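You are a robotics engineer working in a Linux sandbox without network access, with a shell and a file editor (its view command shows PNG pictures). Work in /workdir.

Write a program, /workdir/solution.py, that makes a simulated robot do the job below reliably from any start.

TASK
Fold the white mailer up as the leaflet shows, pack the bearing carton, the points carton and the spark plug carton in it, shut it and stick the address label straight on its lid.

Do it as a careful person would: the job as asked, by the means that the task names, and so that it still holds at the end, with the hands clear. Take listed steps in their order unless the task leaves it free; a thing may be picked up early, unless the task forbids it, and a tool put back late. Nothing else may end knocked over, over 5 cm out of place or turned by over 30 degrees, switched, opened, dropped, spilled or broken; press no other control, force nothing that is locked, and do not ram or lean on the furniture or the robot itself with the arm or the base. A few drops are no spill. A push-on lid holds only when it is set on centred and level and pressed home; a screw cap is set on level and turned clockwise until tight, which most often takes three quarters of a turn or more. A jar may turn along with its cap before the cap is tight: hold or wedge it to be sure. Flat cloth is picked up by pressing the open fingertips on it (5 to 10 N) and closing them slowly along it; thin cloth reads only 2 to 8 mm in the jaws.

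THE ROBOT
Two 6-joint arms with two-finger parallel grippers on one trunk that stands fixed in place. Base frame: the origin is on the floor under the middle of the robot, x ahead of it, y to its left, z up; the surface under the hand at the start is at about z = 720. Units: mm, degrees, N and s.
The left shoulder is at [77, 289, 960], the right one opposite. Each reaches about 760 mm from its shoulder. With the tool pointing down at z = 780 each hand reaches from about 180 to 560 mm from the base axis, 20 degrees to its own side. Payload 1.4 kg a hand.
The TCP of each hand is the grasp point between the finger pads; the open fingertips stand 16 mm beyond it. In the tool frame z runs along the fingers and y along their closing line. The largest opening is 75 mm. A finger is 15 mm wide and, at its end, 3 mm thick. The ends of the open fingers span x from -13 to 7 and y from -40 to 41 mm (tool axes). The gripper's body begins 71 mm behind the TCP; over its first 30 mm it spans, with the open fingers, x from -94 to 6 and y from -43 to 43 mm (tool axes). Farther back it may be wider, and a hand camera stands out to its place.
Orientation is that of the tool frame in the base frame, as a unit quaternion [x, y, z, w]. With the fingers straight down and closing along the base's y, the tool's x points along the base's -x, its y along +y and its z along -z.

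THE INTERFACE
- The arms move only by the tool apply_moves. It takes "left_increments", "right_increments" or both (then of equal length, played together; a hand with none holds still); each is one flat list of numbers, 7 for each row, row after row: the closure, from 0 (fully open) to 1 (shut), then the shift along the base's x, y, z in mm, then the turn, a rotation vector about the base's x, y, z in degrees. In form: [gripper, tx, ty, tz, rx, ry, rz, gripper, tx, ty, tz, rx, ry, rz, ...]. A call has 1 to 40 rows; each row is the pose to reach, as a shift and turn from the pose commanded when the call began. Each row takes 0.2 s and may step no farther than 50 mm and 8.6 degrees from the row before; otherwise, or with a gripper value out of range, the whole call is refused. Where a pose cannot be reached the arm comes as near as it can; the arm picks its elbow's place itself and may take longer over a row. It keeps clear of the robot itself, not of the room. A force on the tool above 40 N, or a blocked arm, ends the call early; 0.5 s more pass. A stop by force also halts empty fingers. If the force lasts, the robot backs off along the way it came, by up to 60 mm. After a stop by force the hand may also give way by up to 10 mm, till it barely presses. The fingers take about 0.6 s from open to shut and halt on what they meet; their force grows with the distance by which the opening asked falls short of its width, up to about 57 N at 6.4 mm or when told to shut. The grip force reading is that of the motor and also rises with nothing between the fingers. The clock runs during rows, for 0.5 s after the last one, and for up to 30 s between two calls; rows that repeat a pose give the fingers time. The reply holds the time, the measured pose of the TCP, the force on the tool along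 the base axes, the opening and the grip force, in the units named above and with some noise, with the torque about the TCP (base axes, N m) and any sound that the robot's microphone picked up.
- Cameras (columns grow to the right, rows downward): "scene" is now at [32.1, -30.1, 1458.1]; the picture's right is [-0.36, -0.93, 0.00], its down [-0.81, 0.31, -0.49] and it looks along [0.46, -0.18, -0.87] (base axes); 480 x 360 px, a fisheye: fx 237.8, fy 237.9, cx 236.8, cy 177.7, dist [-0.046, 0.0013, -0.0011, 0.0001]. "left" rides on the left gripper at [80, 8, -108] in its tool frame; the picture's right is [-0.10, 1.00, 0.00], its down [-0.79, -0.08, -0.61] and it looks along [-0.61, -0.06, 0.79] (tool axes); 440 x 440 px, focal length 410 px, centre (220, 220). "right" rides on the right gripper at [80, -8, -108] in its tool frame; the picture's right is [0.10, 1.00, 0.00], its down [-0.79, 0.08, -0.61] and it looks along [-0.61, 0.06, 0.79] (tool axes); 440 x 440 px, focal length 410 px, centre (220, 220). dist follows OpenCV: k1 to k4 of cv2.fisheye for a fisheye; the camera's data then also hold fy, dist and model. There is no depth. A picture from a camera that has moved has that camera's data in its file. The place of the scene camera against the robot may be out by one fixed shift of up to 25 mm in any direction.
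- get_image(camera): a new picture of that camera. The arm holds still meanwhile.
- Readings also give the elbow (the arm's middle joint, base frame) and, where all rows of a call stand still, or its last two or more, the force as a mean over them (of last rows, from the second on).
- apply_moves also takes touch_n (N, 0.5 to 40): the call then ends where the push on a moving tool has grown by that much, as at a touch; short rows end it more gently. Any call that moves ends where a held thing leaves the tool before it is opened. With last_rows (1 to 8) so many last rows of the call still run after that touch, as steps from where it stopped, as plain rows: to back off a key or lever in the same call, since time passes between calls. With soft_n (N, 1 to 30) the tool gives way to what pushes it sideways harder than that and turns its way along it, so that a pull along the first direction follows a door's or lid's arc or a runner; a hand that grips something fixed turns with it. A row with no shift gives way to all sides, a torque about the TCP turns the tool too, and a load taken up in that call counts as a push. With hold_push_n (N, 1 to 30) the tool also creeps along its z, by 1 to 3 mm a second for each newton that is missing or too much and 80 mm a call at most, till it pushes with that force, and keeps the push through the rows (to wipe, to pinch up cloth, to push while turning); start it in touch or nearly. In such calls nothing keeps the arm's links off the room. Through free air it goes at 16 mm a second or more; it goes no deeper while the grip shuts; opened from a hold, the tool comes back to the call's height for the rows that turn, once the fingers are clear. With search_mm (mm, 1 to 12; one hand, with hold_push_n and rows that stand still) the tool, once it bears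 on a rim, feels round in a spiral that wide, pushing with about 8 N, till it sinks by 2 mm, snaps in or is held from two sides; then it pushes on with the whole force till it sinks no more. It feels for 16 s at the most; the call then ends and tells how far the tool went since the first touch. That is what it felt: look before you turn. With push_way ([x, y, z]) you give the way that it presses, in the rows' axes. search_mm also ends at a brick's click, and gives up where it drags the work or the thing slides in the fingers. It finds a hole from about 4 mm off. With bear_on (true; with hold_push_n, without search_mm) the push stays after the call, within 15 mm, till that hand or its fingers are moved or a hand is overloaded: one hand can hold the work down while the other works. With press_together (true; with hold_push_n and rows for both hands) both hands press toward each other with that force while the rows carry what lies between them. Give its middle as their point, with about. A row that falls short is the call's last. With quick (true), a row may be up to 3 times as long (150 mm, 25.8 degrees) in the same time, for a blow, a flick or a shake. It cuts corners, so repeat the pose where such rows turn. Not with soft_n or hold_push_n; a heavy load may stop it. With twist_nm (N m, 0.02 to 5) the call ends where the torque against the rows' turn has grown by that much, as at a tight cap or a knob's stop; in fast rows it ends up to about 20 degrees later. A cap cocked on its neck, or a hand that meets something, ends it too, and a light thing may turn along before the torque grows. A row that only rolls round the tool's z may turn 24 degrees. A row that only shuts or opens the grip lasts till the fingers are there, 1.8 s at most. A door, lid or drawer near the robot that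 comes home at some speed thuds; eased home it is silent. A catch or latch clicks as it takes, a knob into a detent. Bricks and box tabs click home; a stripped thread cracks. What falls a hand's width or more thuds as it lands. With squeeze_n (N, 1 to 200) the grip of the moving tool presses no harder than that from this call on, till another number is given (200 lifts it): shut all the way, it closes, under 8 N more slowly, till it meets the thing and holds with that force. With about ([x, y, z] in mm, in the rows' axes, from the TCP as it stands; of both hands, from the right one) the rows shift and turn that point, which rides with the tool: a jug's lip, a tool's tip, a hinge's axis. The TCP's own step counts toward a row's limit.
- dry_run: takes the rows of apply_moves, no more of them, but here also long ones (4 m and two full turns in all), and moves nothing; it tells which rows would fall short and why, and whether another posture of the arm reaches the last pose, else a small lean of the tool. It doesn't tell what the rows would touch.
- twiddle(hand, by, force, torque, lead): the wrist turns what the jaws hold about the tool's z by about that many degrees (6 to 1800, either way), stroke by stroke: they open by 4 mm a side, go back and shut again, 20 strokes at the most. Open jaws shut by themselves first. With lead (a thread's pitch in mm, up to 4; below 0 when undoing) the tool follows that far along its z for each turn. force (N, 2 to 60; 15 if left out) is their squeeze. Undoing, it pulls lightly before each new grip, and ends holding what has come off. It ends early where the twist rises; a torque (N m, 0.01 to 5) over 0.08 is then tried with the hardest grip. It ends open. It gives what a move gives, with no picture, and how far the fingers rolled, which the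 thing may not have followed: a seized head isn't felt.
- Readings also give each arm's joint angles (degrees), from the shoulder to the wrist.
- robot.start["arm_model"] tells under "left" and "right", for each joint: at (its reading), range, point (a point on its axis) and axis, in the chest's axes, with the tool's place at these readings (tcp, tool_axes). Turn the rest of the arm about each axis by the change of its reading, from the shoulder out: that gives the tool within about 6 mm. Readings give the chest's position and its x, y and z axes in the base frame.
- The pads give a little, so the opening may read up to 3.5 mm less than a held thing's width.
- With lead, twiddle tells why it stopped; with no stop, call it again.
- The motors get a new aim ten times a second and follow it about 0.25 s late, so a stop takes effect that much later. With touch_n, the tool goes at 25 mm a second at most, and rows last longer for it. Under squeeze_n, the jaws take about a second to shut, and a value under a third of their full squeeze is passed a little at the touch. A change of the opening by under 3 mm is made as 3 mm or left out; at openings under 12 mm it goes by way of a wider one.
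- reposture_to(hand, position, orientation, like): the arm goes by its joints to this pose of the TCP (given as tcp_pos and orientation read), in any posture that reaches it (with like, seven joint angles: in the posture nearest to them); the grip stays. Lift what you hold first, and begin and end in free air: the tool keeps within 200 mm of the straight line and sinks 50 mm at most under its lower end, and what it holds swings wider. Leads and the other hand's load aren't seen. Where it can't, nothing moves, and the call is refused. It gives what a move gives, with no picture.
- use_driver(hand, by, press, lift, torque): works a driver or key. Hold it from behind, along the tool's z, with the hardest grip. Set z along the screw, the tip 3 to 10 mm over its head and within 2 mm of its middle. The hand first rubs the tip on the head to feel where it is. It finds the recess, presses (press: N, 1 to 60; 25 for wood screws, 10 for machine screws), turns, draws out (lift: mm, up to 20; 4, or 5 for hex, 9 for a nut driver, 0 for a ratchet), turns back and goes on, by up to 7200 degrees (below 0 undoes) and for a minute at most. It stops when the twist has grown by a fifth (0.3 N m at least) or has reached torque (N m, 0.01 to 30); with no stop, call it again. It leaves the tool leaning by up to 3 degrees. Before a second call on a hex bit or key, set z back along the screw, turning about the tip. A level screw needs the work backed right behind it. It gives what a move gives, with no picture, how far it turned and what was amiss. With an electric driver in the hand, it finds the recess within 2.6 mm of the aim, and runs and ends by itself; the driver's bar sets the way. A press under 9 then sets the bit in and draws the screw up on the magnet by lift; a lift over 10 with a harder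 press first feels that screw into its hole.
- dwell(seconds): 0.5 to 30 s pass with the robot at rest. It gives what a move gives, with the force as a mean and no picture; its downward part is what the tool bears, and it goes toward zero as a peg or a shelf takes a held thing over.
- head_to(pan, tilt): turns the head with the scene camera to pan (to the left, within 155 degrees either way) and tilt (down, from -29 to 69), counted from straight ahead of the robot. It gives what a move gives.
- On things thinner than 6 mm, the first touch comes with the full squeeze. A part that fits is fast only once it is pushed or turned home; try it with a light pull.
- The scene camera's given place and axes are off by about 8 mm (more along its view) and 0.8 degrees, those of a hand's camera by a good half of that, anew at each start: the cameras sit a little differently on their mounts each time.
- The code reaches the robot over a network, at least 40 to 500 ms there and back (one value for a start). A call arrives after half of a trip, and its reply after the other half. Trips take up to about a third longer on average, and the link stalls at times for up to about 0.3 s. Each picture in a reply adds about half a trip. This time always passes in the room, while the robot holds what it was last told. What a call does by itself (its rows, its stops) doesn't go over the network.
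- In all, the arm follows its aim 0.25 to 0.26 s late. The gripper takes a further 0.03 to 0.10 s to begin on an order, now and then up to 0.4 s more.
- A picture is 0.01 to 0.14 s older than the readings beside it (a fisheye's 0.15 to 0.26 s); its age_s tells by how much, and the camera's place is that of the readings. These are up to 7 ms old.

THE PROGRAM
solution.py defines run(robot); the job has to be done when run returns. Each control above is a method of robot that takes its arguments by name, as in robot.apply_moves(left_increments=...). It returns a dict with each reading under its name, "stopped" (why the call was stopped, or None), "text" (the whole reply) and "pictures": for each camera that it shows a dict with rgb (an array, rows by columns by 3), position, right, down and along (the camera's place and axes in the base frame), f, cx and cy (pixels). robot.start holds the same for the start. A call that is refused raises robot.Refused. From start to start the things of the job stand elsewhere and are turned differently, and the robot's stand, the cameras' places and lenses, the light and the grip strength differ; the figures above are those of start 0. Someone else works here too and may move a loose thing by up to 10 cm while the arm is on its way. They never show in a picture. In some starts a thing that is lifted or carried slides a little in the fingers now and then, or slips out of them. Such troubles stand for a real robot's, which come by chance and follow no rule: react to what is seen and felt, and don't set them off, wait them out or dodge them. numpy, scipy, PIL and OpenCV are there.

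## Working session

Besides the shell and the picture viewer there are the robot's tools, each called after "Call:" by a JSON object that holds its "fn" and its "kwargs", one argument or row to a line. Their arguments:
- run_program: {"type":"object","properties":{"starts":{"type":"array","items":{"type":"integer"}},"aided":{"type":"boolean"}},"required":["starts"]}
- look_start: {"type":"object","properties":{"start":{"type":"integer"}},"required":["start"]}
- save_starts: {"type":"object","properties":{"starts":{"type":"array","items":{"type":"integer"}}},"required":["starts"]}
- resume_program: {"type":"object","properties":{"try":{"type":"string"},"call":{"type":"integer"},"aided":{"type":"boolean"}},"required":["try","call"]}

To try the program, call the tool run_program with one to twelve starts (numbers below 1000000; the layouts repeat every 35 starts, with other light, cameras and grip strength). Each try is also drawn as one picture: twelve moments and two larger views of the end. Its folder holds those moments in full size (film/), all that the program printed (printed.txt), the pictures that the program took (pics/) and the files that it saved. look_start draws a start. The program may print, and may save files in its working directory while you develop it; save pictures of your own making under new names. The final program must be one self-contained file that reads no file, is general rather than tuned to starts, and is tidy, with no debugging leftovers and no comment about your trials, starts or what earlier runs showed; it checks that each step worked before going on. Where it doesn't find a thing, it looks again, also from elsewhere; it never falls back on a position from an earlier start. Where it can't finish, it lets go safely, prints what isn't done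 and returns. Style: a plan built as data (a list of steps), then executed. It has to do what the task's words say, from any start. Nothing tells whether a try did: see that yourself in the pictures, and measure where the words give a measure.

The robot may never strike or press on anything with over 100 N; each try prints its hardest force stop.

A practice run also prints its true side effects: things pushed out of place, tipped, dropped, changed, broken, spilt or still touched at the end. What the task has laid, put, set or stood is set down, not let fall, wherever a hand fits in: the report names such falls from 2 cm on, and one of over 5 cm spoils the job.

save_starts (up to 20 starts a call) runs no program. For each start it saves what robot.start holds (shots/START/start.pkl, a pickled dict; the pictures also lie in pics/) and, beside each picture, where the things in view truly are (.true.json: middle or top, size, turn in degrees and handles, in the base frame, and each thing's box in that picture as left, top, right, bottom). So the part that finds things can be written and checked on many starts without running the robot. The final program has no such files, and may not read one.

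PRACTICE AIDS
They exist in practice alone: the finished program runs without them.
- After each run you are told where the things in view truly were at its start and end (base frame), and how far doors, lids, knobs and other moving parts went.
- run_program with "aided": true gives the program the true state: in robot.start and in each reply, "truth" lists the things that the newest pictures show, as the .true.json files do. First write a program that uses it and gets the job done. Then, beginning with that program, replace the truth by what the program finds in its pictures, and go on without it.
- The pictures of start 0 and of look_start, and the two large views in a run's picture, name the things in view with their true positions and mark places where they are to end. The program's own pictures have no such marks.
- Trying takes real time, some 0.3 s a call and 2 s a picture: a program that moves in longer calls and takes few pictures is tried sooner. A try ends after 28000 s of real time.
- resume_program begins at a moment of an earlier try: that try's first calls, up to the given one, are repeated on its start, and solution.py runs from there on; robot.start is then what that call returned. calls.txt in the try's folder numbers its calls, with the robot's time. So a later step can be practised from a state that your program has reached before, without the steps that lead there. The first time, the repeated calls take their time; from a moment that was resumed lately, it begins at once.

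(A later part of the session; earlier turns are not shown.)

```bash
cd /workdir && cat src/e_job.py && cat dev/seat.py dev/wall.py dev/o.sh
```

```text
# ---------------------------------------------------------------- the robot at the table

HEAD = dict(pan=0.0, tilt=58.0)
CREASES = {      # how far each kind may have sprung since it was last seen, and the angles that it may stand at
    "front": (4, 0, 100), "back": (4, 0, 100), "lid": (5, -60, 100), "tuck": (6, 0, 140), "ear": (10, -60, 100),
    "wing": (8, -30, 140), "inner": (6, 0, 110), "outer": (2, 0, 100), "top": (3, 0, 100)}


def face_points(faces, step=12.0):
    """Points on the edges of faces, and on the lines from there to their middles."""
    rims = [apply(T, np.vstack([edge_points(polygon, min(step, np.ptp(polygon, axis=0).max() - 1))[0],
                                np.c_[polygon, np.zeros(len(polygon))]])) for T, polygon in faces]
    return np.vstack([np.linspace(rim, rim.mean(0), 3, endpoint=False).reshape(-1, 3) for rim in rims])


def footprint(polygons):
    """The cells of the map that some outlines cover."""
    mask = np.zeros(GRID.shape[:2], np.uint8)
    for polygon in polygons:
        cv2.fillPoly(mask, [np.round(cell(polygon) * 8).astype(np.int32)], 1, shift=3)
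    return mask > 0


def laid(T, polygon):
    return apply(T, np.c_[polygon, np.zeros(len(polygon))])


def distance_to(cells):
    """A function that gives how far points lie from some cells of the map."""
    distances = PITCH * np.minimum(cv2.distanceTransform((~cells).astype(np.uint8), cv2.DIST_L2, 5), 200)
    return lambda points: sample(distances, cell(points))


class Job:
    """The robot, and what it knows of the things on the table."""

    def __init__(self, robot):
        self.rig = Rig(robot)
        self.left, self.right = self.arms = self.rig.arms
        self.survey = Survey(self.arms)
        self.masks = {}             # where each hand's open fingers leave its camera's view free
        self.frame = None           # the mailer's
        self.angles = {}            # of its creases that have been bent
        self.cartons = list_cartons()       # those that are still on the table
        self.label = None           # its frame on the feeder
        self.table = self.tall = self.clutter = np.zeros(GRID.shape[:2], bool)
        self.scene = None, None     # the count of calls when the newest scene picture was taken, and that picture
        self.setbacks = 0           # how often the present step has failed
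        self.backdrop = 1.0         # where the scene camera has the bare table behind the mailer

    def other(self, arm):
        return self.right if arm is self.left else self.left

    # Looking

    def look(self, arm=None):
        """A picture from an arm's camera or from the scene camera, with its corrected pose."""
        name = arm.name if arm else "scene"
        if not arm and self.scene[0] == self.rig.calls:
            return copy(self.scene[1])
        self.rig.wait()
        view = View(self.rig.call("get_image", camera=name)["pictures"][name])
        if arm:
            view.given, view.pose = arm.q, arm.camera(arm.q, arm.errors)
            view.free = self.masks.get(arm, view.free)
        else:
            view.given, view.pose = view.pose, view.pose @ nudge(self.survey.scene_error)
        for seen in self.arms:
            if seen is not arm:
                view.hide(*seen.body(seen.q, seen.opening))
        #@ log_view(self,view,name)
        if not arm:
            self.scene = self.rig.calls, view
        return copy(view)

    def locate(self, *unsure):
        """Finds the mailer anew, and the angles of its creases; those named may stand at any angle."""
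        for attempt in range(2):
            view = self.look()
            view.free = view.free * self.backdrop
            frame, angles, share = self.fit(view, self.frame, unsure)
            if share < 0.92:
                frame, angles, share = self.fit(view, frame, unsure, angles)
            if share < 0.85:
                other = seek(view, [(np.clip(2 * view.card, 0, 1), lambda T: mailer_faces(T, self.angles))],
                             self.frame, 126, range(-35, 36, 5), 6.0)
                frame, angles, share = max((frame, angles, share), self.fit(view, other, unsure), key=lambda fit: fit[2])
            #@ log_locate(self,frame,angles,share,unsure)
            if share > 0.55:
                self.frame, self.angles = frame, angles
                return
            self.park()
        raise Failed("the mailer isn't seen as it should be")

    def fit(self, view, frame, unsure, angles=None):
        angles = dict(angles or self.angles)
        for _ in range(2 if unsure else 1):
            for name in unsure:
                angles[name] = best_angle(view, frame, angles, name, np.arange(*CREASES[name.split()[-1]][1:], 8.0))
                angles[name] = best_angle(view, frame, angles, name, angles[name] + np.arange(-6, 7, 2.0))
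            frame, angles, share = fit_mailer(view, frame, angles, {name: CREASES[name.split()[-1]][0] for name in angles})
        return frame, angles, share

    def confirm(self):
        """With a hand on its way to the mailer: checks that it still lies there."""
        before = self.frame
        self.locate()
        if max(np.divide(gap(before, self.frame), (15, 6))) > 1:
            raise Moved("the mailer has been moved")

    def find(self, finder, what):
        """Looks for a thing with the scene camera, then with the hands' cameras from round the table."""
        where = grown(self.table, -4)
        frame = finder(self.look(), where)
        if frame is None:
            self.park()
            frame = finder(self.look(), where)
        for arm in self.arms:
            for x, y, azimuth in ((330, 430, 60), (470, 400, 20), (420, 220, 0)):
                if frame is None:
                    self.swing_to(arm, Way(shift(x, y * arm.side, TABLE + 280) @ heading(azimuth * arm.side, 95, 180), OPEN))
                    frame = finder(self.look(arm), where)
            if frame is None:
                self.park(arm)
        if frame is None:
            raise Failed("the %s isn't found" % what)
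        return frame

    def map_table(self):
        """Finds the table and all that stands on it."""
        self.park()
        view = self.look()
        self.table = find_table(view)
        self.label = self.find(find_label, "label")
        for carton in self.cartons:
            carton.frame = self.find(carton.find, carton.name)
        loose = grown(view.cover(blank_faces(self.frame) + [f for c in self.cartons for f in c.faces(c.frame)]), 4)
        feeder = view.cover(feeder_faces(self.label) + label_faces(self.label))
        other = grown((view.foreign > 0.6) & ~loose & (view.free > 0), -1)
        self.tall = grown(grown(view.plan(other & ~grown(feeder, 4)) > 0.5, -2) & grown(self.table, -8), 3)
        self.clutter = self.tall | footprint(laid(*face) for face in feeder_faces(self.label) + label_faces(self.label))
        top = view.cover([(shift(z=TABLE), cv2.convexHull(np.float32(GRID[self.table][:, :2]))[:, 0])])
        self.backdrop = 1.0 - grown(other | (feeder > 0) | (top == 0), 2)
        #@ log_map(self,view)

    # Moving through free air

    def obstacles(self, but=None):
        faces = mailer_faces(self.frame, self.angles)[::2] if self.frame is not None else []
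        if self.label is not None:
            faces += feeder_faces(self.label) + label_faces(self.label)
        for carton in self.cartons:
            faces += carton.faces(carton.frame) if carton is not but and carton.frame is not None else []
        rim = GRID[self.tall & ~grown(self.tall, -1)][::3]
        return cKDTree(np.vstack([rim + (0.15 * z, 0, TABLE + z) for z in range(10, 300, 30)] + ([face_points(faces)] if faces else [[UP]])))

    def clearance(self, arm, q, width, obstacles, load=0.0):
        """How far an arm, with a load of that radius in its fingers, keeps from the things, the table and the other arm."""
        middles, radii = arm.body(q, width)
        other = self.other(arm)
        others, sizes = other.body(other.goal, other.width)
        tip = arm.tip_at(q)[:3, 3]
        return min((obstacles.query(middles)[0] - radii).min(), (middles[:, 2] - radii).min() - TABLE,
                   (np.linalg.norm(middles[:, None] - others, axis=2) - radii[:, None] - sizes).min(),
                   obstacles.query(tip)[0] - load)

    def swing_to(self, arm, way, carrying=None):
        """Takes a hand by its joints to a pose, over whatever stands between."""
        way, obstacles = as_way(way), self.obstacles(carrying)
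        width = max(arm.width, way.width or 0)
        load = max(carrying.size) / 2 if carrying else 0
        clear = lambda q: self.clearance(arm, q, width, obstacles, load)
        end = arm.solve(way.tip)
        needed, routes = min(14, clear(arm.goal) - 2, clear(end) - 2), []
        for rise in (0, 25, 50, 90, 140, 200):
            level = min(arm.wanted[2, 3], way.tip[2, 3]) + rise
            try:
                route = [arm.solve(shift(z=max(level - T[2, 3], rise / 2)) @ T) for T in (arm.wanted, way.tip) if rise] + [end]
            except Failed:
                continue
            routes.append((min(clear(q) for a, b in zip([arm.goal] + route, route)
                               for q in np.linspace(a, b, 3 + int(np.abs(b - a).max() / 6))), route))
            if routes[-1][0] >= needed:
                break
        least, route = max(routes, key=lambda found: found[0])
        #@ if least<needed: print('   tight swing',arm.name,round(least),round(needed),way.tip[:3,3].round())
        self.rig.move({arm: [Way(joints=q) for q in route[:-1]] + [Way(width=way.width, joints=end)]}, 120 if carrying else 200)
        if arm.adrift and not carrying and clear(end) > 30:
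            self.rig.anchor(arm)

    def park(self, *arms):
        for arm in arms or sorted(self.arms, key=lambda arm: -arm.wanted[2, 3]):
            rest = tool((230, 500 * arm.side, 930), -UP, rotate(rz(45 * arm.side), (-1, 0, 0)))
            if gap(arm.wanted, rest)[0] > 5:
                self.swing_to(arm, rest)

    # Paths at the mailer are given in its frame and as for the left hand; the right hand mirrors them.

    def placed(self, paths):
        return {arm: [as_way(way).placed(self.frame, arm.side) for way in ways] for arm, ways in paths.items()}

    def handiest(self, arm, choices, ways_for):
        """The first of some choices whose ways a hand reaches with room to spare, or else the one with the most room."""
        return max(choices, key=lambda choice: min(8, arm.room(*(way.tip for way in self.placed({arm: ways_for(choice)})[arm]))))

    def move(self, arm, *ways, **options):
        self.rig.move(self.placed({arm: ways}), **options)

    def follow(self, arm, *ways, **options):
        self.rig.follow(self.placed({arm: ways}), **options)

    def swing(self, arm, way, carrying=None):
        self.swing_to(arm, self.placed({arm: [way]})[arm][0], carrying)

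    def draw_back(self, arm, distance, **options):
        self.rig.move({arm: [SLACK, arm.wanted @ shift(z=-distance)]}, **options)

    def stand_off(self, *arms):
        """Takes hands to where they wait beside the mailer without hiding it."""
        for arm in arms:
            self.swing_to(arm, shift(330, np.clip(self.frame[1, 3], -40, 120) + 370 * arm.side, TABLE + 190)
                          @ heading(15 * arm.side, 80, 180))

    def let_go(self):
        """Brings both hands clear, whatever they were doing."""
        for arm in self.arms:
            arm.goal, arm.push, arm.extra = arm.q.copy(), np.zeros(6), np.zeros(3)
            self.rig.move({arm: [SLACK]})
        for arm in sorted(self.arms, key=lambda arm: -arm.wanted[2, 3]):
            for act in (lambda: self.rig.grip(arm, min(arm.opening + 16, OPEN)), lambda: self.draw_back(arm, 70, speed=50),
                        lambda: self.park(arm)):
                try:
                    act()
                except Failed:
                    arm.goal = arm.q.copy()

    # Calibration

    def survey_poses(self, arm, count):
        """Varied poses, well over the table, from which a hand's camera sees the blank."""
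        random, poses, obstacles = np.random.default_rng(len(self.survey.sightings)), [], self.obstacles()
        while len(poses) < count:
            T = rz(random.uniform(-80, 20) * arm.side) @ ry(180 - random.uniform(-20, 45)) @ rx(random.uniform(-25, 25))
            T = T @ rz(random.uniform(-100, 100))
            camera = T @ inv(TIP) @ arm.lens
            target = apply(self.frame, [random.uniform(-130, 130), random.uniform(-60, 170), 0])
            T[:3, 3] = target - rotate(camera, [0, -0.2, 1]) * random.uniform(230, 340) - camera[:3, 3]
            q, room = arm.exact(T)
            if room > 12 and camera[2, 2] < -0.55 and T[2, 3] > TABLE + 115 and T[0, 3] > 230:
                if self.clearance(arm, q, OPEN, obstacles) > 45:
                    poses.append(q)
        route = [arm.goal]
        while poses:
            route.append(poses.pop(int(np.argmin([np.abs(q - route[-1]).max() for q in poses]))))
        return route[1:]

    def sight_blank(self):
        """Finds the flat blank with the scene camera."""
        self.park()
        view = self.look()
        frame, share = find_blank(view)
        if share < 0.55:
            raise Failed("the flat mailer isn't found")
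        return frame, view

    def calibrate(self, count):
        """Learns the errors of the arms and cameras from pictures of the blank where it lies now."""
        survey = self.survey
        self.frame, scene = self.sight_blank()
        survey.places.append([*self.frame[:2, 3], yaw_of(self.frame)])
        survey.add(None, scene, scene.given, *match_blank(scene, self.frame, 3)[:2])
        for arm in self.arms:
            views = []
            for q in self.survey_poses(arm, count):
                self.swing_to(arm, Way(arm.tip_at(q), OPEN))
                views.append(self.look(arm))
            if gap(self.sight_blank()[0], on_table(*survey.places[-1]))[0] > 8:
                raise Moved("the mailer has been moved")
            if arm not in self.masks:
                tips, hand = find_tips(views)
                survey.tips[arm], self.masks[arm] = (views[0], tips), 1.0 - grown(hand, 3).astype(np.float32)
            used = 0
            for view in views:
                view.free, view.pose = self.masks[arm], arm.camera(view.given, arm.errors)
                frame, information, share = match_blank(view, on_table(*survey.places[-1]), 45 if used < 3 else 15)
                if share > 0.7:
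                    survey.add(arm, view, view.given, frame, information)
                    sizes = survey.solve()
                    used += 1
            #@ print('   cal',arm.name,used,sizes.round(1))
            if used < count / 2:
                raise Failed("the %s hand's camera doesn't see the blank well" % arm.name)
        self.frame = on_table(*survey.places[-1])


def run(robot):
    import glob
    t=robot.start['t']
    for d in glob.glob('/workdir/runs/098_start*'):
        T={int(l.split()[0]):float(l.split()[1]) for l in open(d+'/calls.txt') if l[0].isdigit()}
        L=np.loadtxt(d+'/log.txt'); q=np.r_[[np.delete(robot.start[s+'_joint angles'],2) for s in ('left','right')]]
        err=np.abs(L[0::2,7:13]-q[0]).max(1)+np.abs(L[1::2,7:13]-q[1]).max(1)
        if err.min()<0.5 and min(abs(v-t) for v in T.values())<0.3: break
    k=len(err)-1-np.argmin(err[::-1]); n=min(T,key=lambda n:abs(T[n]-t)); out=open(d+'/out.txt').read()
    name=[s for s,c in re.findall(r'CHECKPOINT (\S+) call (\d+)',out) if int(c)<n][-1]
    job=restore(robot,os.path.basename(d),name); arm=job.left if name=='s9' else job.right
    v=sorted(f for f in glob.glob(d+'/v_*scene.pkl') if int(f.split('_')[-2])<n)[-1]; job.frame=pickle.load(open(v,'rb'))['frame']
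    for a,row in zip(job.arms,L[2*k:2*k+2]):
        a.read(robot.start); a.aim=row[1:7].copy(); a.goal=a.q.copy(); a.push=np.zeros(6); a.lead=np.zeros(6); a.width=a.opening if a is arm else 0
    X.update(popped({})); print('FROM',d,n,arm.name,X); job.rig.heard=''
    try: seat_side(job,arm)
    except Failed as e: print('Trouble',e)
    job.rig.grip(arm,30); job.move(arm, side_jaws(-85, 32, 0, 48, 30, 30), side_jaws(-85, 110, 0, 40, 30))
    brief(job,'more',arm,'scene',*[k.replace('L',arm.name[0].upper()) for k in ('LoutW','LWtop','LinW','bW','fW')])
import sys,glob,re
for f in sorted(sum([glob.glob('/workdir/runs/%s*/out.txt'%a) for a in sys.argv[1:]],[])):
    prev=''
    for l in open(f):
        g=lambda k:(re.search(k+r'=(-?\d+)',l) or [0,'?'])[1]
        if re.match(r'\[\d+\] [\d.]+ \[',l): prev='%s/%s'%(g('top'),g('inW'))
        elif re.match(r'\[\d+\] (leant|squeeze|more|seat)',l):
            p=re.search(r' ([lr]) \[([^]]*)\]',l); xyz=[round(float(v)) for v in p[2].split()]; w=re.search(r' w(\d+) g(\d+)',l)
            if 'leant' in l: print('\n'+f.split('/')[3].replace('_start','/'),p[1],'f%s b%s'%(g('fW'),g('bW')),prev,'|',end=' ')
            print('%s/%s(z%d w%s)'%(g('top'),g('inW'),xyz[2],w[1]),end=' ')
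        elif 'heard: click' in l and 'TEXT' not in l: print('CLICK'*l.count('click'),end=' ')
        elif 'STOP' in l and '40 N' in l: print('JOLT',end=' ')
print()
#!/bin/bash
# o.sh run start firststep [laststep]
awk -v a=$3 -v b=${4:-99} '/^== /{k=$2} k>=a && k<=b' /workdir/runs/$1_start$2/out.txt | grep -v -E "^CHECK|^   (load|lean|prise lean)" | sed -E 's/ [0-9:]{8} \{.*//; s/np.float[0-9]*//g; s/  +/ /g; s/\[ /[/g; s/\. / /g; s/\.\]/]/g' | cut -c1-${W:-170}
```

```bash
cd /workdir && cat dev/devlib.py && python3 dev/wall.py 098 099 100 101 102
```

```text
import pickle, os, sys, copyreg, time
REAL={}
import builtins
def print(*a,**k):
    if 'file' in k or globals().get('MOCK'): return builtins.print(*a,**k)
    with open('out.txt','a') as f: builtins.print(*a,file=f,**k)
    if str(a[0]).startswith(('Trouble','GAVE','Not done','The mailer is')): builtins.print(*[str(x)[:200] for x in a])
np.set_printoptions(precision=1,suppress=True,linewidth=200)
class Spy:
    """dev wrapper: counts calls, keeps the newest truth"""
    def __init__(s,robot,n=0): s.r=robot; s.n=n; s.start=robot.start; s.Refused=robot.Refused; s.truth={t['name']:t for t in robot.start.get('truth',[])}; s.last=robot.start
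    def __getattr__(s,k):
        def f(**a):
            t0=time.time(); r=getattr(s.r,k)(**a); s.n+=1; s.last=r; REAL[k]=REAL.get(k,0)+time.time()-t0
            s.truth={t['name']:t for t in r.get('truth',[])}
            for key in r:
                if 'sound' in key or 'hear' in key or 'short' in key or 'reach' in key: print('   [%d] %s: %s'%(s.n,key,r[key]))
            for line in r.get('text','').splitlines():
                if re.search('click|thud|heard|crack',line): print('   [%d] TEXT'%s.n,line[:200])
            if r.get('stopped'): print('   [%d] STOP'%s.n,r['stopped'])
            return r
        return f
def _arm(name,d):
    a=Arm.__new__(Arm); a.__dict__.update(d); return a
class P(pickle.Pickler):
    def persistent_id(s,o):
        if isinstance(o,Spy): return 'spy'
        if isinstance(o,(type,type(_arm))) and globals().get(o.__name__) is o: return 'cls:'+o.__name__
    def reducer_override(s,o):
        if globals().get(type(o).__name__) is type(o) and not isinstance(o,(type,Spy)): return copyreg._reconstructor,(type(o),object,None),o.__dict__
        return NotImplemented
def save(job,name):
    spy=job.rig.robot; job.assume=None
    with open(f'ck_{name}.pkl','wb') as f: P(f).dump((job,spy.n))
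    print('CHECKPOINT',name,'call',spy.n)
def restore(robot,run,name):
    spy=Spy(robot)
    class U(pickle.Unpickler):
        def persistent_load(s,pid): return spy if pid=='spy' else globals()[pid[4:]]
    job,spy.n=U(open(f'/workdir/runs/{run}/ck_{name}.pkl','rb')).load()
    for a in job.arms: a.push=np.r_[a.push,np.zeros(6-len(a.push))]; a.extra=getattr(a,'extra',np.zeros(3)); a.adrift=getattr(a,'adrift',False)
    JOBS[:]=[job]; job.rig.jolts=[]
    return job
JOBS=[]
AB={'left':'L','right':'R','front':'f','back':'b','outer':'out','inner':'in','wall':'W','ear':'E','lid':'lid','wing':'wing','top':'top','tuck':'tuck','flap':''}
def angles(job):
    T=job.rig.robot.truth; s=' '.join(''.join(AB[w] for w in n.split()[2:])+'=%d'%round(t['now']) for n,t in sorted(T.items()) if 'now' in t)
    m=T.get('white mailer')
    return s+(' | %s yaw %.0f tilt %s'%([int(v) for v in m['centre']],m['yaw'],m['tilt']) if m else '')
def where(job,arm):
    B=np.eye(4) if job.frame is None else job.frame
    return "%s %s F%s w%.0f"%(arm.name[0],apply(inv(B),arm.tip[:3,3]),rotate(inv(B),arm.force),arm.opening)
def show(job,label,*cams):
    job.rig.wait()
    for c in cams:
        r=job.rig.call('get_image',camera=c); cv2.imwrite('s_%03d_%s_%s.png'%(job.rig.robot.n,label.replace(' ','_'),c),r['pictures'][c]['rgb'][...,::-1])
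    print(f'[{job.rig.robot.n}]',label,*[where(job,a) for a in job.arms if a.tip[2,3]<915 or abs(a.tip[1,3])<400],'|',angles(job))
def brief(job,label,arm,cam,*keys,wait=1):
    if wait: job.rig.wait()
    for c in cam.split():
        r=job.rig.call('get_image',camera=c); cv2.imwrite('s_%03d_%s_%s.png'%(job.rig.robot.n,label.replace(' ','_'),c),r['pictures'][c]['rgb'][...,::-1])
    print(f'[{job.rig.robot.n}]',label,where(job,arm),'g%.0f'%arm.grip_force,*[w for w in angles(job).split() if w.split('=')[0] in keys],angles(job).partition('|')[2].replace(', ',',').replace('yaw ','').replace(' tilt 0','') if keys else '')
_wait=Rig.wait
def _logged(s,seconds=0.5):
    _wait(s,seconds)
    if isinstance(s.robot,Spy):
        with open('log.txt','a') as f:
            for a in s.arms: print(a.side,*a.aim,*a.q,*a.force,*s.robot.last[a.name+'_wrist_torque'],file=f)
Rig.wait=_logged
import re
def dry(job,arm,tips):
    origin=chain(arm.side,arm.aim)[0]; flat=[]
    for T in tips:
        T=T@inv(TIP); flat+=[1-arm.width/OPEN,*(T[:3,3]-origin[:3,3]),*rotvec(T@inv(origin))]
    return job.rig.robot.dry_run(**{arm.name+'_increments':[float(v) for v in flat]})
def finger(T,toward,width):
    return T@shift(0,-np.sign(T[:3,1]@toward)*(width/2+2),0)
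def seen_tip(job,arm):
    v=job.look(arm); f,info,share=match_blank(v,job.frame,6)
    return inv(f)@arm.tip_at(arm.q),share
def now(job,name): return job.rig.robot.truth.get('white mailer '+name,{}).get('now',np.nan)
def quick_carry(job,arm,src,dst,width,z=6):
    rig=job.rig; best=None
    for k in (0,90,180,270):
        for lean in (0,15,30,40):
            G=rz(k)@tool((0,0,z+5*sin(lean)),(sin(lean),0,-cos(lean)),(-1,0,0)); room=min(arm.solve(P@shift(z=h)@G)[1] for P in (src,dst) for h in (0,80))-lean/3
            if best is None or room>best[0]: best=room,G
    G=best[1]; rig.swing({arm:src@shift(z=90)@G}); rig.move({arm:[Way(src@shift(z=30)@G,width=75)]}); rig.settle(arm); rig.move({arm:[src@G]},60)
    rig.send({arm:[(arm.aim,0)]},squeeze_n=8); rig.move({arm:[src@shift(z=60)@G,dst@shift(z=60)@G,dst@shift(z=10)@G]}); rig.move({arm:[dst@G]},30); rig.send({arm:[(arm.aim,75)]},squeeze_n=200); rig.move({arm:[dst@shift(z=90)@G]})
def true_frame(job):
    t=job.rig.robot.truth.get('white mailer')
    if t and not globals().get('MOCK'): job.frame=on_table(t['centre'][0],t['centre'][1],t['yaw'])
    return job.frame
def ori(az,el,roll): return rz(az)@ry(90+el)@rz(180+roll)
_rmove=Rig.move
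def _lmove(s,paths,speed=120.0,**o):
    _rmove(s,paths,speed,**o)
    if isinstance(s.robot,Spy) and not globals().get('MOCK'):
        with open('moves.txt','a') as f:
            B=JOBS[0].frame if JOBS and JOBS[0].frame is not None else np.eye(4)
            print(s.robot.n,*['%s want%s miss%s push%s w%.0f g%.0f dq%s'%(a.name[0],apply(inv(B),a.wanted[:3,3]).round(),rotate(inv(B),(a.tip-a.wanted)[:3,3]).round(),rotate(inv(B),a.push[:3]),a.opening,a.grip_force,(a.aim-a.q).round()) for a in paths],file=f)
Rig.move=_lmove
NOTE=[]; LEANS=[]; LOADS=[]
def log_view(job,view,name):
    if globals().get('MOCK'): return
    spy=job.rig.robot; p=spy.last['pictures'][name]
    pickle.dump(dict(picture=p,pose=view.pose,free=np.packbits(view.free>0),truth=spy.truth,frame=job.frame,angles=job.angles),open('v_%04d_%s.pkl'%(spy.n,name),'wb'))
def short(n): return ''.join(AB[w] for w in n.split())
def true_angles(job):
    out={}
    for n,t in job.rig.robot.truth.items():
        if 'now' in t: out[' '.join(w for w in n.split()[2:] if w not in('wall','flap') and not(w=='lid' and 'lid ' in n))]=t['now']
    return out
def log_locate(job,frame,angles,share,unsure):
    t=job.rig.robot.truth.get('white mailer'); A=true_angles(job)
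    print('[%d] at'%job.rig.robot.n,frame[:2,3].round(),'%.1f'%yaw_of(frame),'share %.2f'%share,'err %s'%np.r_[frame[:2,3]-t['centre'][:2],wrap(yaw_of(frame)-t['yaw'])] if t else '',
          *['%s=%.0f%s'%(short(n),a,'/%.0f'%A[n] if n in A else '') for n,a in angles.items() if n in unsure or abs(a-A.get(n,a))>6])
def log_map(job,view):
    im=np.dstack([view.plan(view.rgb[...,k]) for k in (2,1,0)]).astype(np.uint8); im[job.clutter,2]=255; im[job.table&~grown(job.table,-1)]=(255,0,255)
    for c in job.cartons: cv2.polylines(im,[cell(laid(c.frame,rectangle(*c.size[:2]))).round().astype(np.int32)],True,(0,255,0))
    cv2.imwrite('map_%d.png'%job.rig.robot.n,im.transpose(1,0,2)[::-1,::-1])
    for n,f in [(c.name,c.frame) for c in job.cartons]+[('address label',job.label)]:
        t=job.rig.robot.truth.get(n); print('   ',n,f[:2,3].round(),round(yaw_of(f)),t and np.r_[f[:2,3]-t['centre'][:2],(yaw_of(f)-t['yaw']+45)%90-45])
STRICT=True
def play(robot,first=0,last=99,source=None):
    """dev driver: steps first..last, a checkpoint after each"""
    job=restore(robot,*source) if source else Job(Spy(robot)); JOBS[:]=[job]; job.assume={}
    cs=job.cartons; job.cartons=job.all=getattr(job,'all',list(cs)); plan=make_plan(job); job.cartons=cs
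    for k,step in list(enumerate(plan))[first:last+1]:
        print('==',k,step.title,time.strftime('%H:%M:%S'),{a:round(b) for a,b in REAL.items()},'cpu %.0f'%time.process_time()); REAL.clear(); LEANS.clear(); LOADS.clear(); job.assume=dict(job.angles)
        ok=carry_out(job,step)
        if LEANS: print('   lean',max(LEANS,key=lambda l:l[1]))
        if LOADS: print('   load',max(LOADS,key=lambda l:l[1]))
        if not ok: print('GAVE UP',step.title); show(job,'failed','scene','left','right'); return job
        save(job,'s%d'%k)
    return job

def auto(robot):
    """the checkpoint whose time matches this resumed start"""
    import glob
    t=robot.start['t']; best=None
    if t<0.5: return None,0
    for f in sorted(glob.glob('/workdir/runs/*/out.txt')):
        d=os.path.dirname(f)
        if not os.path.exists(d+'/calls.txt') or not glob.glob(d+'/ck_*'): continue
        T={int(l.split()[0]):float(l.split()[1]) for l in open(d+'/calls.txt') if l[0].isdigit()}
        for name,n in re.findall(r'CHECKPOINT (\S+) call (\d+)',open(f).read()):
            if int(n) in T and (best is None or abs(T[int(n)]-t)<=best[0]): best=abs(T[int(n)]-t),os.path.basename(d),name
    print('RESUMED',best)
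    return best[1:],int(re.search(r'\d+',best[2]).group())+1
def popped(default=None):
    import fcntl
    with open('/workdir/dev/queue.txt','r+') as f:
        fcntl.flock(f,fcntl.LOCK_EX); L=f.read().splitlines(); f.seek(0); f.truncate(); f.write('\n'.join(L[1:]))
    print('PARAMS',L[:1]); return eval(L[0]) if L else default
X={}
def go(robot,last=99,count=None):
    source,first=auto(robot)
    return play(robot,first,last if count is None else first+count-1,source)

098/1 l f83 b88 89/62 | 74/96(z28 w18) ?/?(z19 w17) 73/?(z19 w17) 72/?(z18 w17) 72/?(z19 w16) 72/?(z15 w16) 71/?(z18 w15) 70/?(z15 w15) 70/?(z19 w14) 69/?(z14 w13) 
098/12 l f83 b85 72/86 | 70/101(z27 w16) 69/?(z19 w14) 69/?(z18 w13) 69/?(z18 w13) 69/?(z17 w12) 69/?(z14 w12) 69/?(z17 w10) 73/?(z13 w9) 74/?(z17 w9) 75/?(z13 w9) JOLT 
098/13 l f82 b85 65/84 | 62/105(z26 w18) ?/?(z17 w17) ?/?(z16 w17) ?/?(z16 w16) ?/?(z16 w16) 71/?(z12 w15) 70/?(z16 w14) 70/?(z12 w14) JOLT 70/?(z16 w9) 73/?(z12 w9) 
098/15 l f90 b90 90/73 | 70/106(z27 w17) 69/108(z22 w15) 69/110(z21 w10) 69/110(z22 w10) 72/109(z20 w9) 74/?(z19 w9) 75/?(z20 w9) 77/?(z18 w9) 78/?(z20 w9) CLICKCLICK 80/?(z18 w9) 80/?(z18 w9) 
098/15 r f90 b90 98/58 | 78/92(z28 w18) 78/?(z22 w19) 77/93(z21 w18) 77/93(z23 w18) 76/94(z22 w17) 76/95(z19 w17) 74/97(z21 w16) 73/98(z18 w16) 72/101(z21 w15) 70/104(z18 w14) 
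098/16 l f85 b89 ?/72 | 76/?(z33 w16) 76/?(z22 w17) 75/?(z22 w17) 75/?(z22 w17) 74/?(z21 w16) 73/?(z19 w16) 71/?(z22 w14) 70/?(z17 w14) 70/?(z22 w9) CLICKCLICK 80/?(z17 w9) 80/?(z18 w9) 
098/16 r f90 b89 98/56 | 70/105(z26 w18) 69/106(z20 w15) 69/107(z19 w12) 69/108(z20 w12) 69/109(z19 w11) 69/109(z16 w11) JOLT 71/109(z19 w9) 74/107(z15 w9) 75/?(z19 w9) 76/?(z15 w9) 
098/2 l f82 b88 68/91 | 63/?(z27 w18) 71/?(z14 w16) 71/?(z15 w16) 71/?(z13 w15) 70/?(z15 w15) 70/?(z10 w14) 69/?(z15 w13) 69/?(z8 w10) CLICKCLICK 80/?(z14 w9) 80/?(z11 w9) 
098/2 r f90 b89 98/54 | 69/109(z32 w18) 70/?(z17 w16) 72/?(z15 w10) 72/?(z17 w10) 72/?(z15 w10) 72/?(z17 w10) 72/?(z14 w9) 72/?(z14 w9) 72/?(z14 w9) 72/?(z14 w9) 
098/22 l f83 b88 72/107 | 72/?(z27 w20) CLICKCLICK 91/?(z16 w16) 91/?(z12 w15) 
098/4 l f85 b88 77/78 | 75/94(z28 w17) 76/95(z18 w17) 75/96(z17 w17) 75/97(z18 w16) 74/98(z18 w16) 72/100(z16 w15) 70/104(z18 w13) 69/107(z12 w12) 69/110(z18 w10) 76/104(z12 w9) 
098/5 l f82 b85 55/104 | 52/118(z26 w16) 70/?(z18 w14) 70/?(z18 w14) 70/?(z18 w14) 69/?(z18 w13) 69/?(z15 w12) 69/?(z18 w10) JOLT 78/?(z14 w9) CLICKCLICK 81/?(z17 w9) 81/?(z13 w9) CLICKCLICK 
098/5 r f89 b89 98/61 | 80/?(z27 w18) 91/?(z22 w16) 91/?(z20 w9) 91/?(z22 w9) 91/?(z20 w9) 91/?(z18 w9) 91/?(z20 w9) 91/?(z17 w9) 91/?(z20 w9) 91/?(z18 w9) JOLT 
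098/7 l f82 b89 65/82 | 59/?(z28 w16) ?/?(z22 w15) ?/?(z20 w15) ?/?(z22 w15) ?/?(z20 w14) ?/?(z18 w14) JOLT ?/?(z20 w9) CLICKCLICK ?/?(z18 w9) ?/?(z18 w9) JOLT 
098/7 r f90 b89 98/48 | 74/97(z23 w17) 74/98(z20 w17) 73/99(z19 w16) 72/100(z20 w16) 71/101(z19 w15) 71/103(z16 w14) 70/105(z18 w14) 69/107(z15 w12) 70/110(z19 w9) 75/105(z15 w9) 
098/9 l f84 b88 91/72 | 75/?(z27 w18) 73/?(z23 w17) 73/?(z20 w17) 73/?(z20 w17) 72/?(z20 w16) 72/?(z18 w16) 71/?(z20 w15) 71/?(z18 w14) 70/?(z20 w14) 69/?(z18 w12) 90/74(z25 w20) 88/77(z25 w20) 79/88(z26 w18) 
099/1 l f84 b89  | 81/86(z31 w20) 76/94(z33 w16) 69/111(z33 w9) 69/111(z30 w9) 70/110(z27 w9) 70/110(z26 w9) 71/109(z26 w9) 
099/1 l f83 b89  | 72/107(z30 w20) 74/106(z30 w10) CLICKCLICK 80/100(z20 w10) 80/100(z17 w10) 80/99(z110 w30) 70/105(z25 w12) 70/111(z25 w9) 
100/4 l f85 b88  | 65/100(z29 w20) 69/111(z29 w9) 69/111(z29 w9) 69/111(z29 w9) 70/110(z25 w9) 70/110(z24 w9) 
100/4 l f85 b88  | 70/109(z29 w20) 70/110(z29 w9) 72/108(z21 w9) 76/104(z17 w9) CLICKCLICK 80/100(z17 w9) 80/100(z110 w30) 96/65(z25 w21) 95/67(z25 w21) 92/71(z25 w20) 
101/2 r f90 b88  | 83/82(z30 w20) 79/90(z30 w16) 72/101(z30 w13) 69/111(z30 w9) CLICKCLICK 80/100(z18 w9) 80/100(z19 w9) 80/99(z108 w30) 94/67(z22 w23) 92/70(z22 w22) 70/110(z23 w9) 
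102/15 r f90 b90  | 69/109(z25 w20) 69/111(z24 w9) CLICKCLICK 82/98(z17 w9) 91/90(z17 w9) 90/90(z105 w30) 
```

```bash
cd /workdir && for r in 099_start1 100_start4 101_start2 102_start15; do echo "-- $r"; sed -E 's/np.float[0-9]*//g; s/  +/ /g' runs/$r/out.txt | grep -v TEXT | cut -c1-170; done
```

```text
-- 099_start1
PARAMS []
FROM /workdir/runs/098_start1 800 left {}
[733] seat close 12 l [-93.5 -3.1 25.1] F[-1.1 -1. -0. ] w20 g12 bW=89 fW=84 LinW=74 LoutW=89 LWtop=90 [415,46,721] -87
[735] seat close 20 l [-94. -3.3 25. ] F[-1.7 -1. 0.1] w20 g18 bW=89 fW=84 LinW=77 LoutW=89 LWtop=88 [415,46,721] -87
[737] seat close 30 l [-94.6 -2.7 25.5] F[-2.2 -1.3 0.8] w18 g29 bW=89 fW=84 LinW=88 LoutW=90 LWtop=79 [415,46,721] -87
 [743] STOP stopped in row 1 (left hand): the held thing left the tool; the commanded pose is now the measured one
 stop dev ('l', array([-0.7, -1.2, -1.2, -2.8, 3. , -1. ]), array([34., 6.]), array([ 31., 31., 137., -31., 115., 24.])) ('r', array([ 1.4, 6.9, 2.8, 7.5, -2.5, -0. ]), a
 [744] STOP stopped in row 1 (left hand): the held thing left the tool; the commanded pose is now the measured one
 stop dev ('l', array([-0.2, -0.2, -0.2, -0.4, 0.5, -0.1]), array([5., 1.]), array([ 31., 31., 137., -31., 115., 24.])) ('r', array([ 0.2, 1. , 0.4, 1.1, -0.4, -0. ]), ar
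[746] leant l [-100.7 33.6 31.1] F[ 0.9 -1.8 -0.9] w20 g1 bW=89 fW=84 LinW=86 LoutW=89 LWtop=81 [420,49,721] -90
[748] seat close 12 l [-100.9 35.3 32.8] F[ 0.2 -2.2 0. ] w16 g8 bW=89 fW=84 LinW=94 LoutW=90 LWtop=76 [421,49,721] -90
[750] seat close 20 l [-104. 35.9 33. ] F[-0.4 -2.8 -0. ] w9 g30 bW=89 fW=83 LinW=111 LoutW=90 LWtop=69 [421,49,721] -90
[753] seat press 10 l [-103.4 35.3 30.5] F[ -4.8 -12.3 26.4] w9 g31 bW=89 fW=83 LinW=111 LoutW=90 LWtop=69 [421,49,721] -90
[755] seat press 16 l [-103.6 35. 27.4] F[ -4.8 -12. 29.6] w9 g31 bW=89 fW=83 LinW=110 LoutW=90 LWtop=70 [421,49,721] -90
[757] seat press 21 l [-104.1 34. 26.2] F[ -4.9 -12.4 32.3] w9 g32 bW=89 fW=83 LinW=110 LoutW=90 LWtop=70 [421,49,721] -90
[759] seat press 25 l [-104.1 34.5 26.2] F[ -4.2 -11.2 33.6] w9 g31 bW=89 fW=83 LinW=109 LoutW=90 LWtop=71 [421,49,721] -90
[766] leant l [-100.1 29.3 29.5] F[ 1.3 -0.8 -0.2] w20 g0 bW=89 fW=83 LinW=107 LoutW=90 LWtop=72 [421,49,721] -90
[768] seat close 12 l [-103.1 30.6 29.6] F[-0.8 0.4 0.1] w10 g10 bW=88 fW=84 LinW=106 LoutW=90 LWtop=74 [421,49,721] -90
 [770] heard: click, click
[771] seat press 10 l [-102.5 35. 20.2] F[-1.6 -2.8 12.2] w10 g7 bW=88 fW=88 LinW=100 LoutW=90 LWtop=80 [422,49,721] -90
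[773] seat press 16 l [-102.2 35.3 17.4] F[-2. -3. 15.8] w10 g8 bW=88 fW=88 LinW=100 LoutW=90 LWtop=80 [422,49,721] -90
[778] more l [-101.3 2.1 110.3] F[-0.8 0.1 -1.1] w30 g0 bW=88 fW=88 LinW=99 LoutW=90 LWtop=80 [422,49,721] -90
-- 100_start4
PARAMS []
FROM /workdir/runs/098_start4 715 left {}
[647] seat close 12 l [-98.2 -5.4 25.2] F[-0.7 -1.9 0.2] w12 g8 bW=88 fW=85 LinW=105 LoutW=90 LWtop=70 [426,24,721] -94
[649] seat close 20 l [-100.3 -5.7 25.1] F[-0.8 -2.1 0.1] w9 g30 bW=88 fW=85 LinW=111 LoutW=90 LWtop=70 [426,24,721] -94
[655] leant l [-99.1 28.4 29.2] F[ 0.8 -2.6 1.3] w20 g1 bW=88 fW=85 LinW=100 LoutW=89 LWtop=65 [426,24,721] -94
[657] seat close 12 l [-104.4 29.2 29.1] F[-0.6 -3.7 1.9] w9 g31 bW=88 fW=85 LinW=111 LoutW=90 LWtop=69 [426,25,721] -94
[660] seat press 10 l [-102.9 30.7 28.8] F[ -2.7 -12.8 23.6] w9 g30 bW=88 fW=85 LinW=111 LoutW=90 LWtop=69 [426,25,721] -94
[662] seat press 16 l [-102. 31.6 28.6] F[ -2.3 -13.1 28.2] w9 g31 bW=88 fW=85 LinW=111 LoutW=90 LWtop=69 [426,25,721] -94
[664] seat press 21 l [-101.6 29.8 24.7] F[ -1.9 -12.9 30.2] w9 g31 bW=88 fW=85 LinW=110 LoutW=90 LWtop=70 [426,25,721] -94
[666] seat press 25 l [-101.4 29.8 24.3] F[ -1.5 -12.9 32.7] w9 g31 bW=88 fW=85 LinW=110 LoutW=90 LWtop=70 [426,25,721] -94
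[673] leant l [-99.5 28.4 29.4] F[-0.4 0.4 -1.5] w20 g0 bW=88 fW=85 LinW=109 LoutW=90 LWtop=70 [427,25,721] -95
[675] seat close 12 l [-101.4 28.1 29.1] F[-0.6 0.3 -0. ] w9 g12 bW=88 fW=85 LinW=110 LoutW=90 LWtop=70 [427,25,721] -95
[678] seat press 10 l [-99.4 32.3 21. ] F[-1.4 -3.9 12.5] w9 g8 bW=88 fW=85 LinW=108 LoutW=90 LWtop=72 [427,25,721] -95
[680] seat press 16 l [-99.5 33. 17.2] F[-1.1 -1.6 14. ] w9 g9 bW=88 fW=85 LinW=104 LoutW=90 LWtop=76 [427,25,721] -95
 [681] heard: click, click
[682] seat press 21 l [-99.2 33.3 16.8] F[-0.6 -1.8 18.6] w9 g8 bW=88 fW=88 LinW=100 LoutW=90 LWtop=80 [427,25,721] -95
[687] more l [-100.5 -0.9 110.1] F[-0.2 0.1 -1.3] w30 g0 bW=88 fW=88 LinW=100 LoutW=90 LWtop=80 [427,25,721] -95
-- 101_start2
PARAMS []
FROM /workdir/runs/098_start2 923 right {}
[850] seat close 12 r [90.6 -0.7 24.8] F[ 0.8 -0.7 -0.5] w21 g13 bW=88 fW=90 RinW=65 RoutW=89 RWtop=96 [392,48,721] -89
[852] seat close 20 r [90.4 -0.4 25.2] F[ 1.1 -0.5 -0.6] w21 g19 bW=88 fW=90 RinW=67 RoutW=89 RWtop=95 [392,48,721] -89
[854] seat close 30 r [90.8 -0.3 25.4] F[ 2. -0.7 -0.1] w20 g27 bW=88 fW=90 RinW=71 RoutW=89 RWtop=92 [392,48,721] -89
[860] leant r [96.3 29.3 29.6] F[-1.2 -2.1 0.9] w20 g1 bW=88 fW=90 RinW=82 RoutW=89 RWtop=83 [392,47,721] -89
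[862] seat close 12 r [96.4 29.9 30.1] F[ 0.3 -4.4 3.5] w16 g8 bW=88 fW=90 RinW=90 RoutW=89 RWtop=79 [392,47,721] -89
[864] seat close 20 r [97.3 30.1 30.1] F[ 1.1 -5.4 5.2] w13 g16 bW=88 fW=90 RinW=101 RoutW=90 RWtop=72 [392,47,721] -89
[866] seat close 30 r [100.7 30.1 30. ] F[-0. -5.4 4.7] w9 g26 bW=88 fW=90 RinW=111 RoutW=90 RWtop=69 [392,47,721] -89
 [868] heard: click, click
[869] seat press 10 r [96.4 35. 18.2] F[ 1. -2.6 10.5] w9 g5 bW=89 fW=90 RinW=100 RoutW=90 RWtop=80 [392,47,721] -89
[871] seat press 16 r [95.3 36.3 19.2] F[-0. -1.6 15.6] w9 g5 bW=89 fW=90 RinW=100 RoutW=90 RWtop=80 [392,47,721] -89
[876] more r [ 99.8 0.7 107.7] F[-0.3 0.2 -1.3] w30 g0 bW=89 fW=90 RinW=99 RoutW=90 RWtop=80 [392,47,721] -89
-- 102_start15
PARAMS []
FROM /workdir/runs/098_start15 898 right {}
[833] seat close 12 r [94.2 -5.5 22.5] F[ 0.6 -1.2 -0.6] w23 g9 bW=90 fW=90 RinW=67 RoutW=89 RWtop=94 [390,12,721] -90
[835] seat close 20 r [94.8 -5.7 22.4] F[ 1.6 -1.4 0.3] w22 g16 bW=90 fW=90 RinW=70 RoutW=89 RWtop=92 [390,12,721] -90
[837] seat close 30 r [102. -4.8 23.2] F[ 1.1 -0.9 1.5] w9 g29 bW=90 fW=90 RinW=110 RoutW=90 RWtop=70 [390,12,721] -90
[843] leant r [103.8 25.8 25.1] F[ 0.3 0.8 -1.4] w20 g0 bW=90 fW=90 RinW=109 RoutW=90 RWtop=69 [390,12,721] -90
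[845] seat close 12 r [103.4 25.2 24.5] F[-0.5 1.3 0.1] w9 g12 bW=90 fW=90 RinW=111 RoutW=90 RWtop=69 [390,11,721] -90
 [847] heard: click, click
[848] seat press 10 r [101.6 28.6 16.7] F[ 3.1 -6. 18.7] w9 g7 bW=90 fW=90 RinW=98 RoutW=90 RWtop=82 [390,11,721] -90
[850] seat press 16 r [100.1 29.3 16.6] F[ 2. -3.8 24.2] w9 g6 bW=90 fW=90 RinW=90 RoutW=90 RWtop=91 [390,11,721] -90
[855] more r [103.6 -7.6 104.6] F[ 0.5 0.4 -1. ] w30 g0 bW=90 fW=90 RinW=90 RoutW=90 RWtop=90 [390,11,721] -90
```

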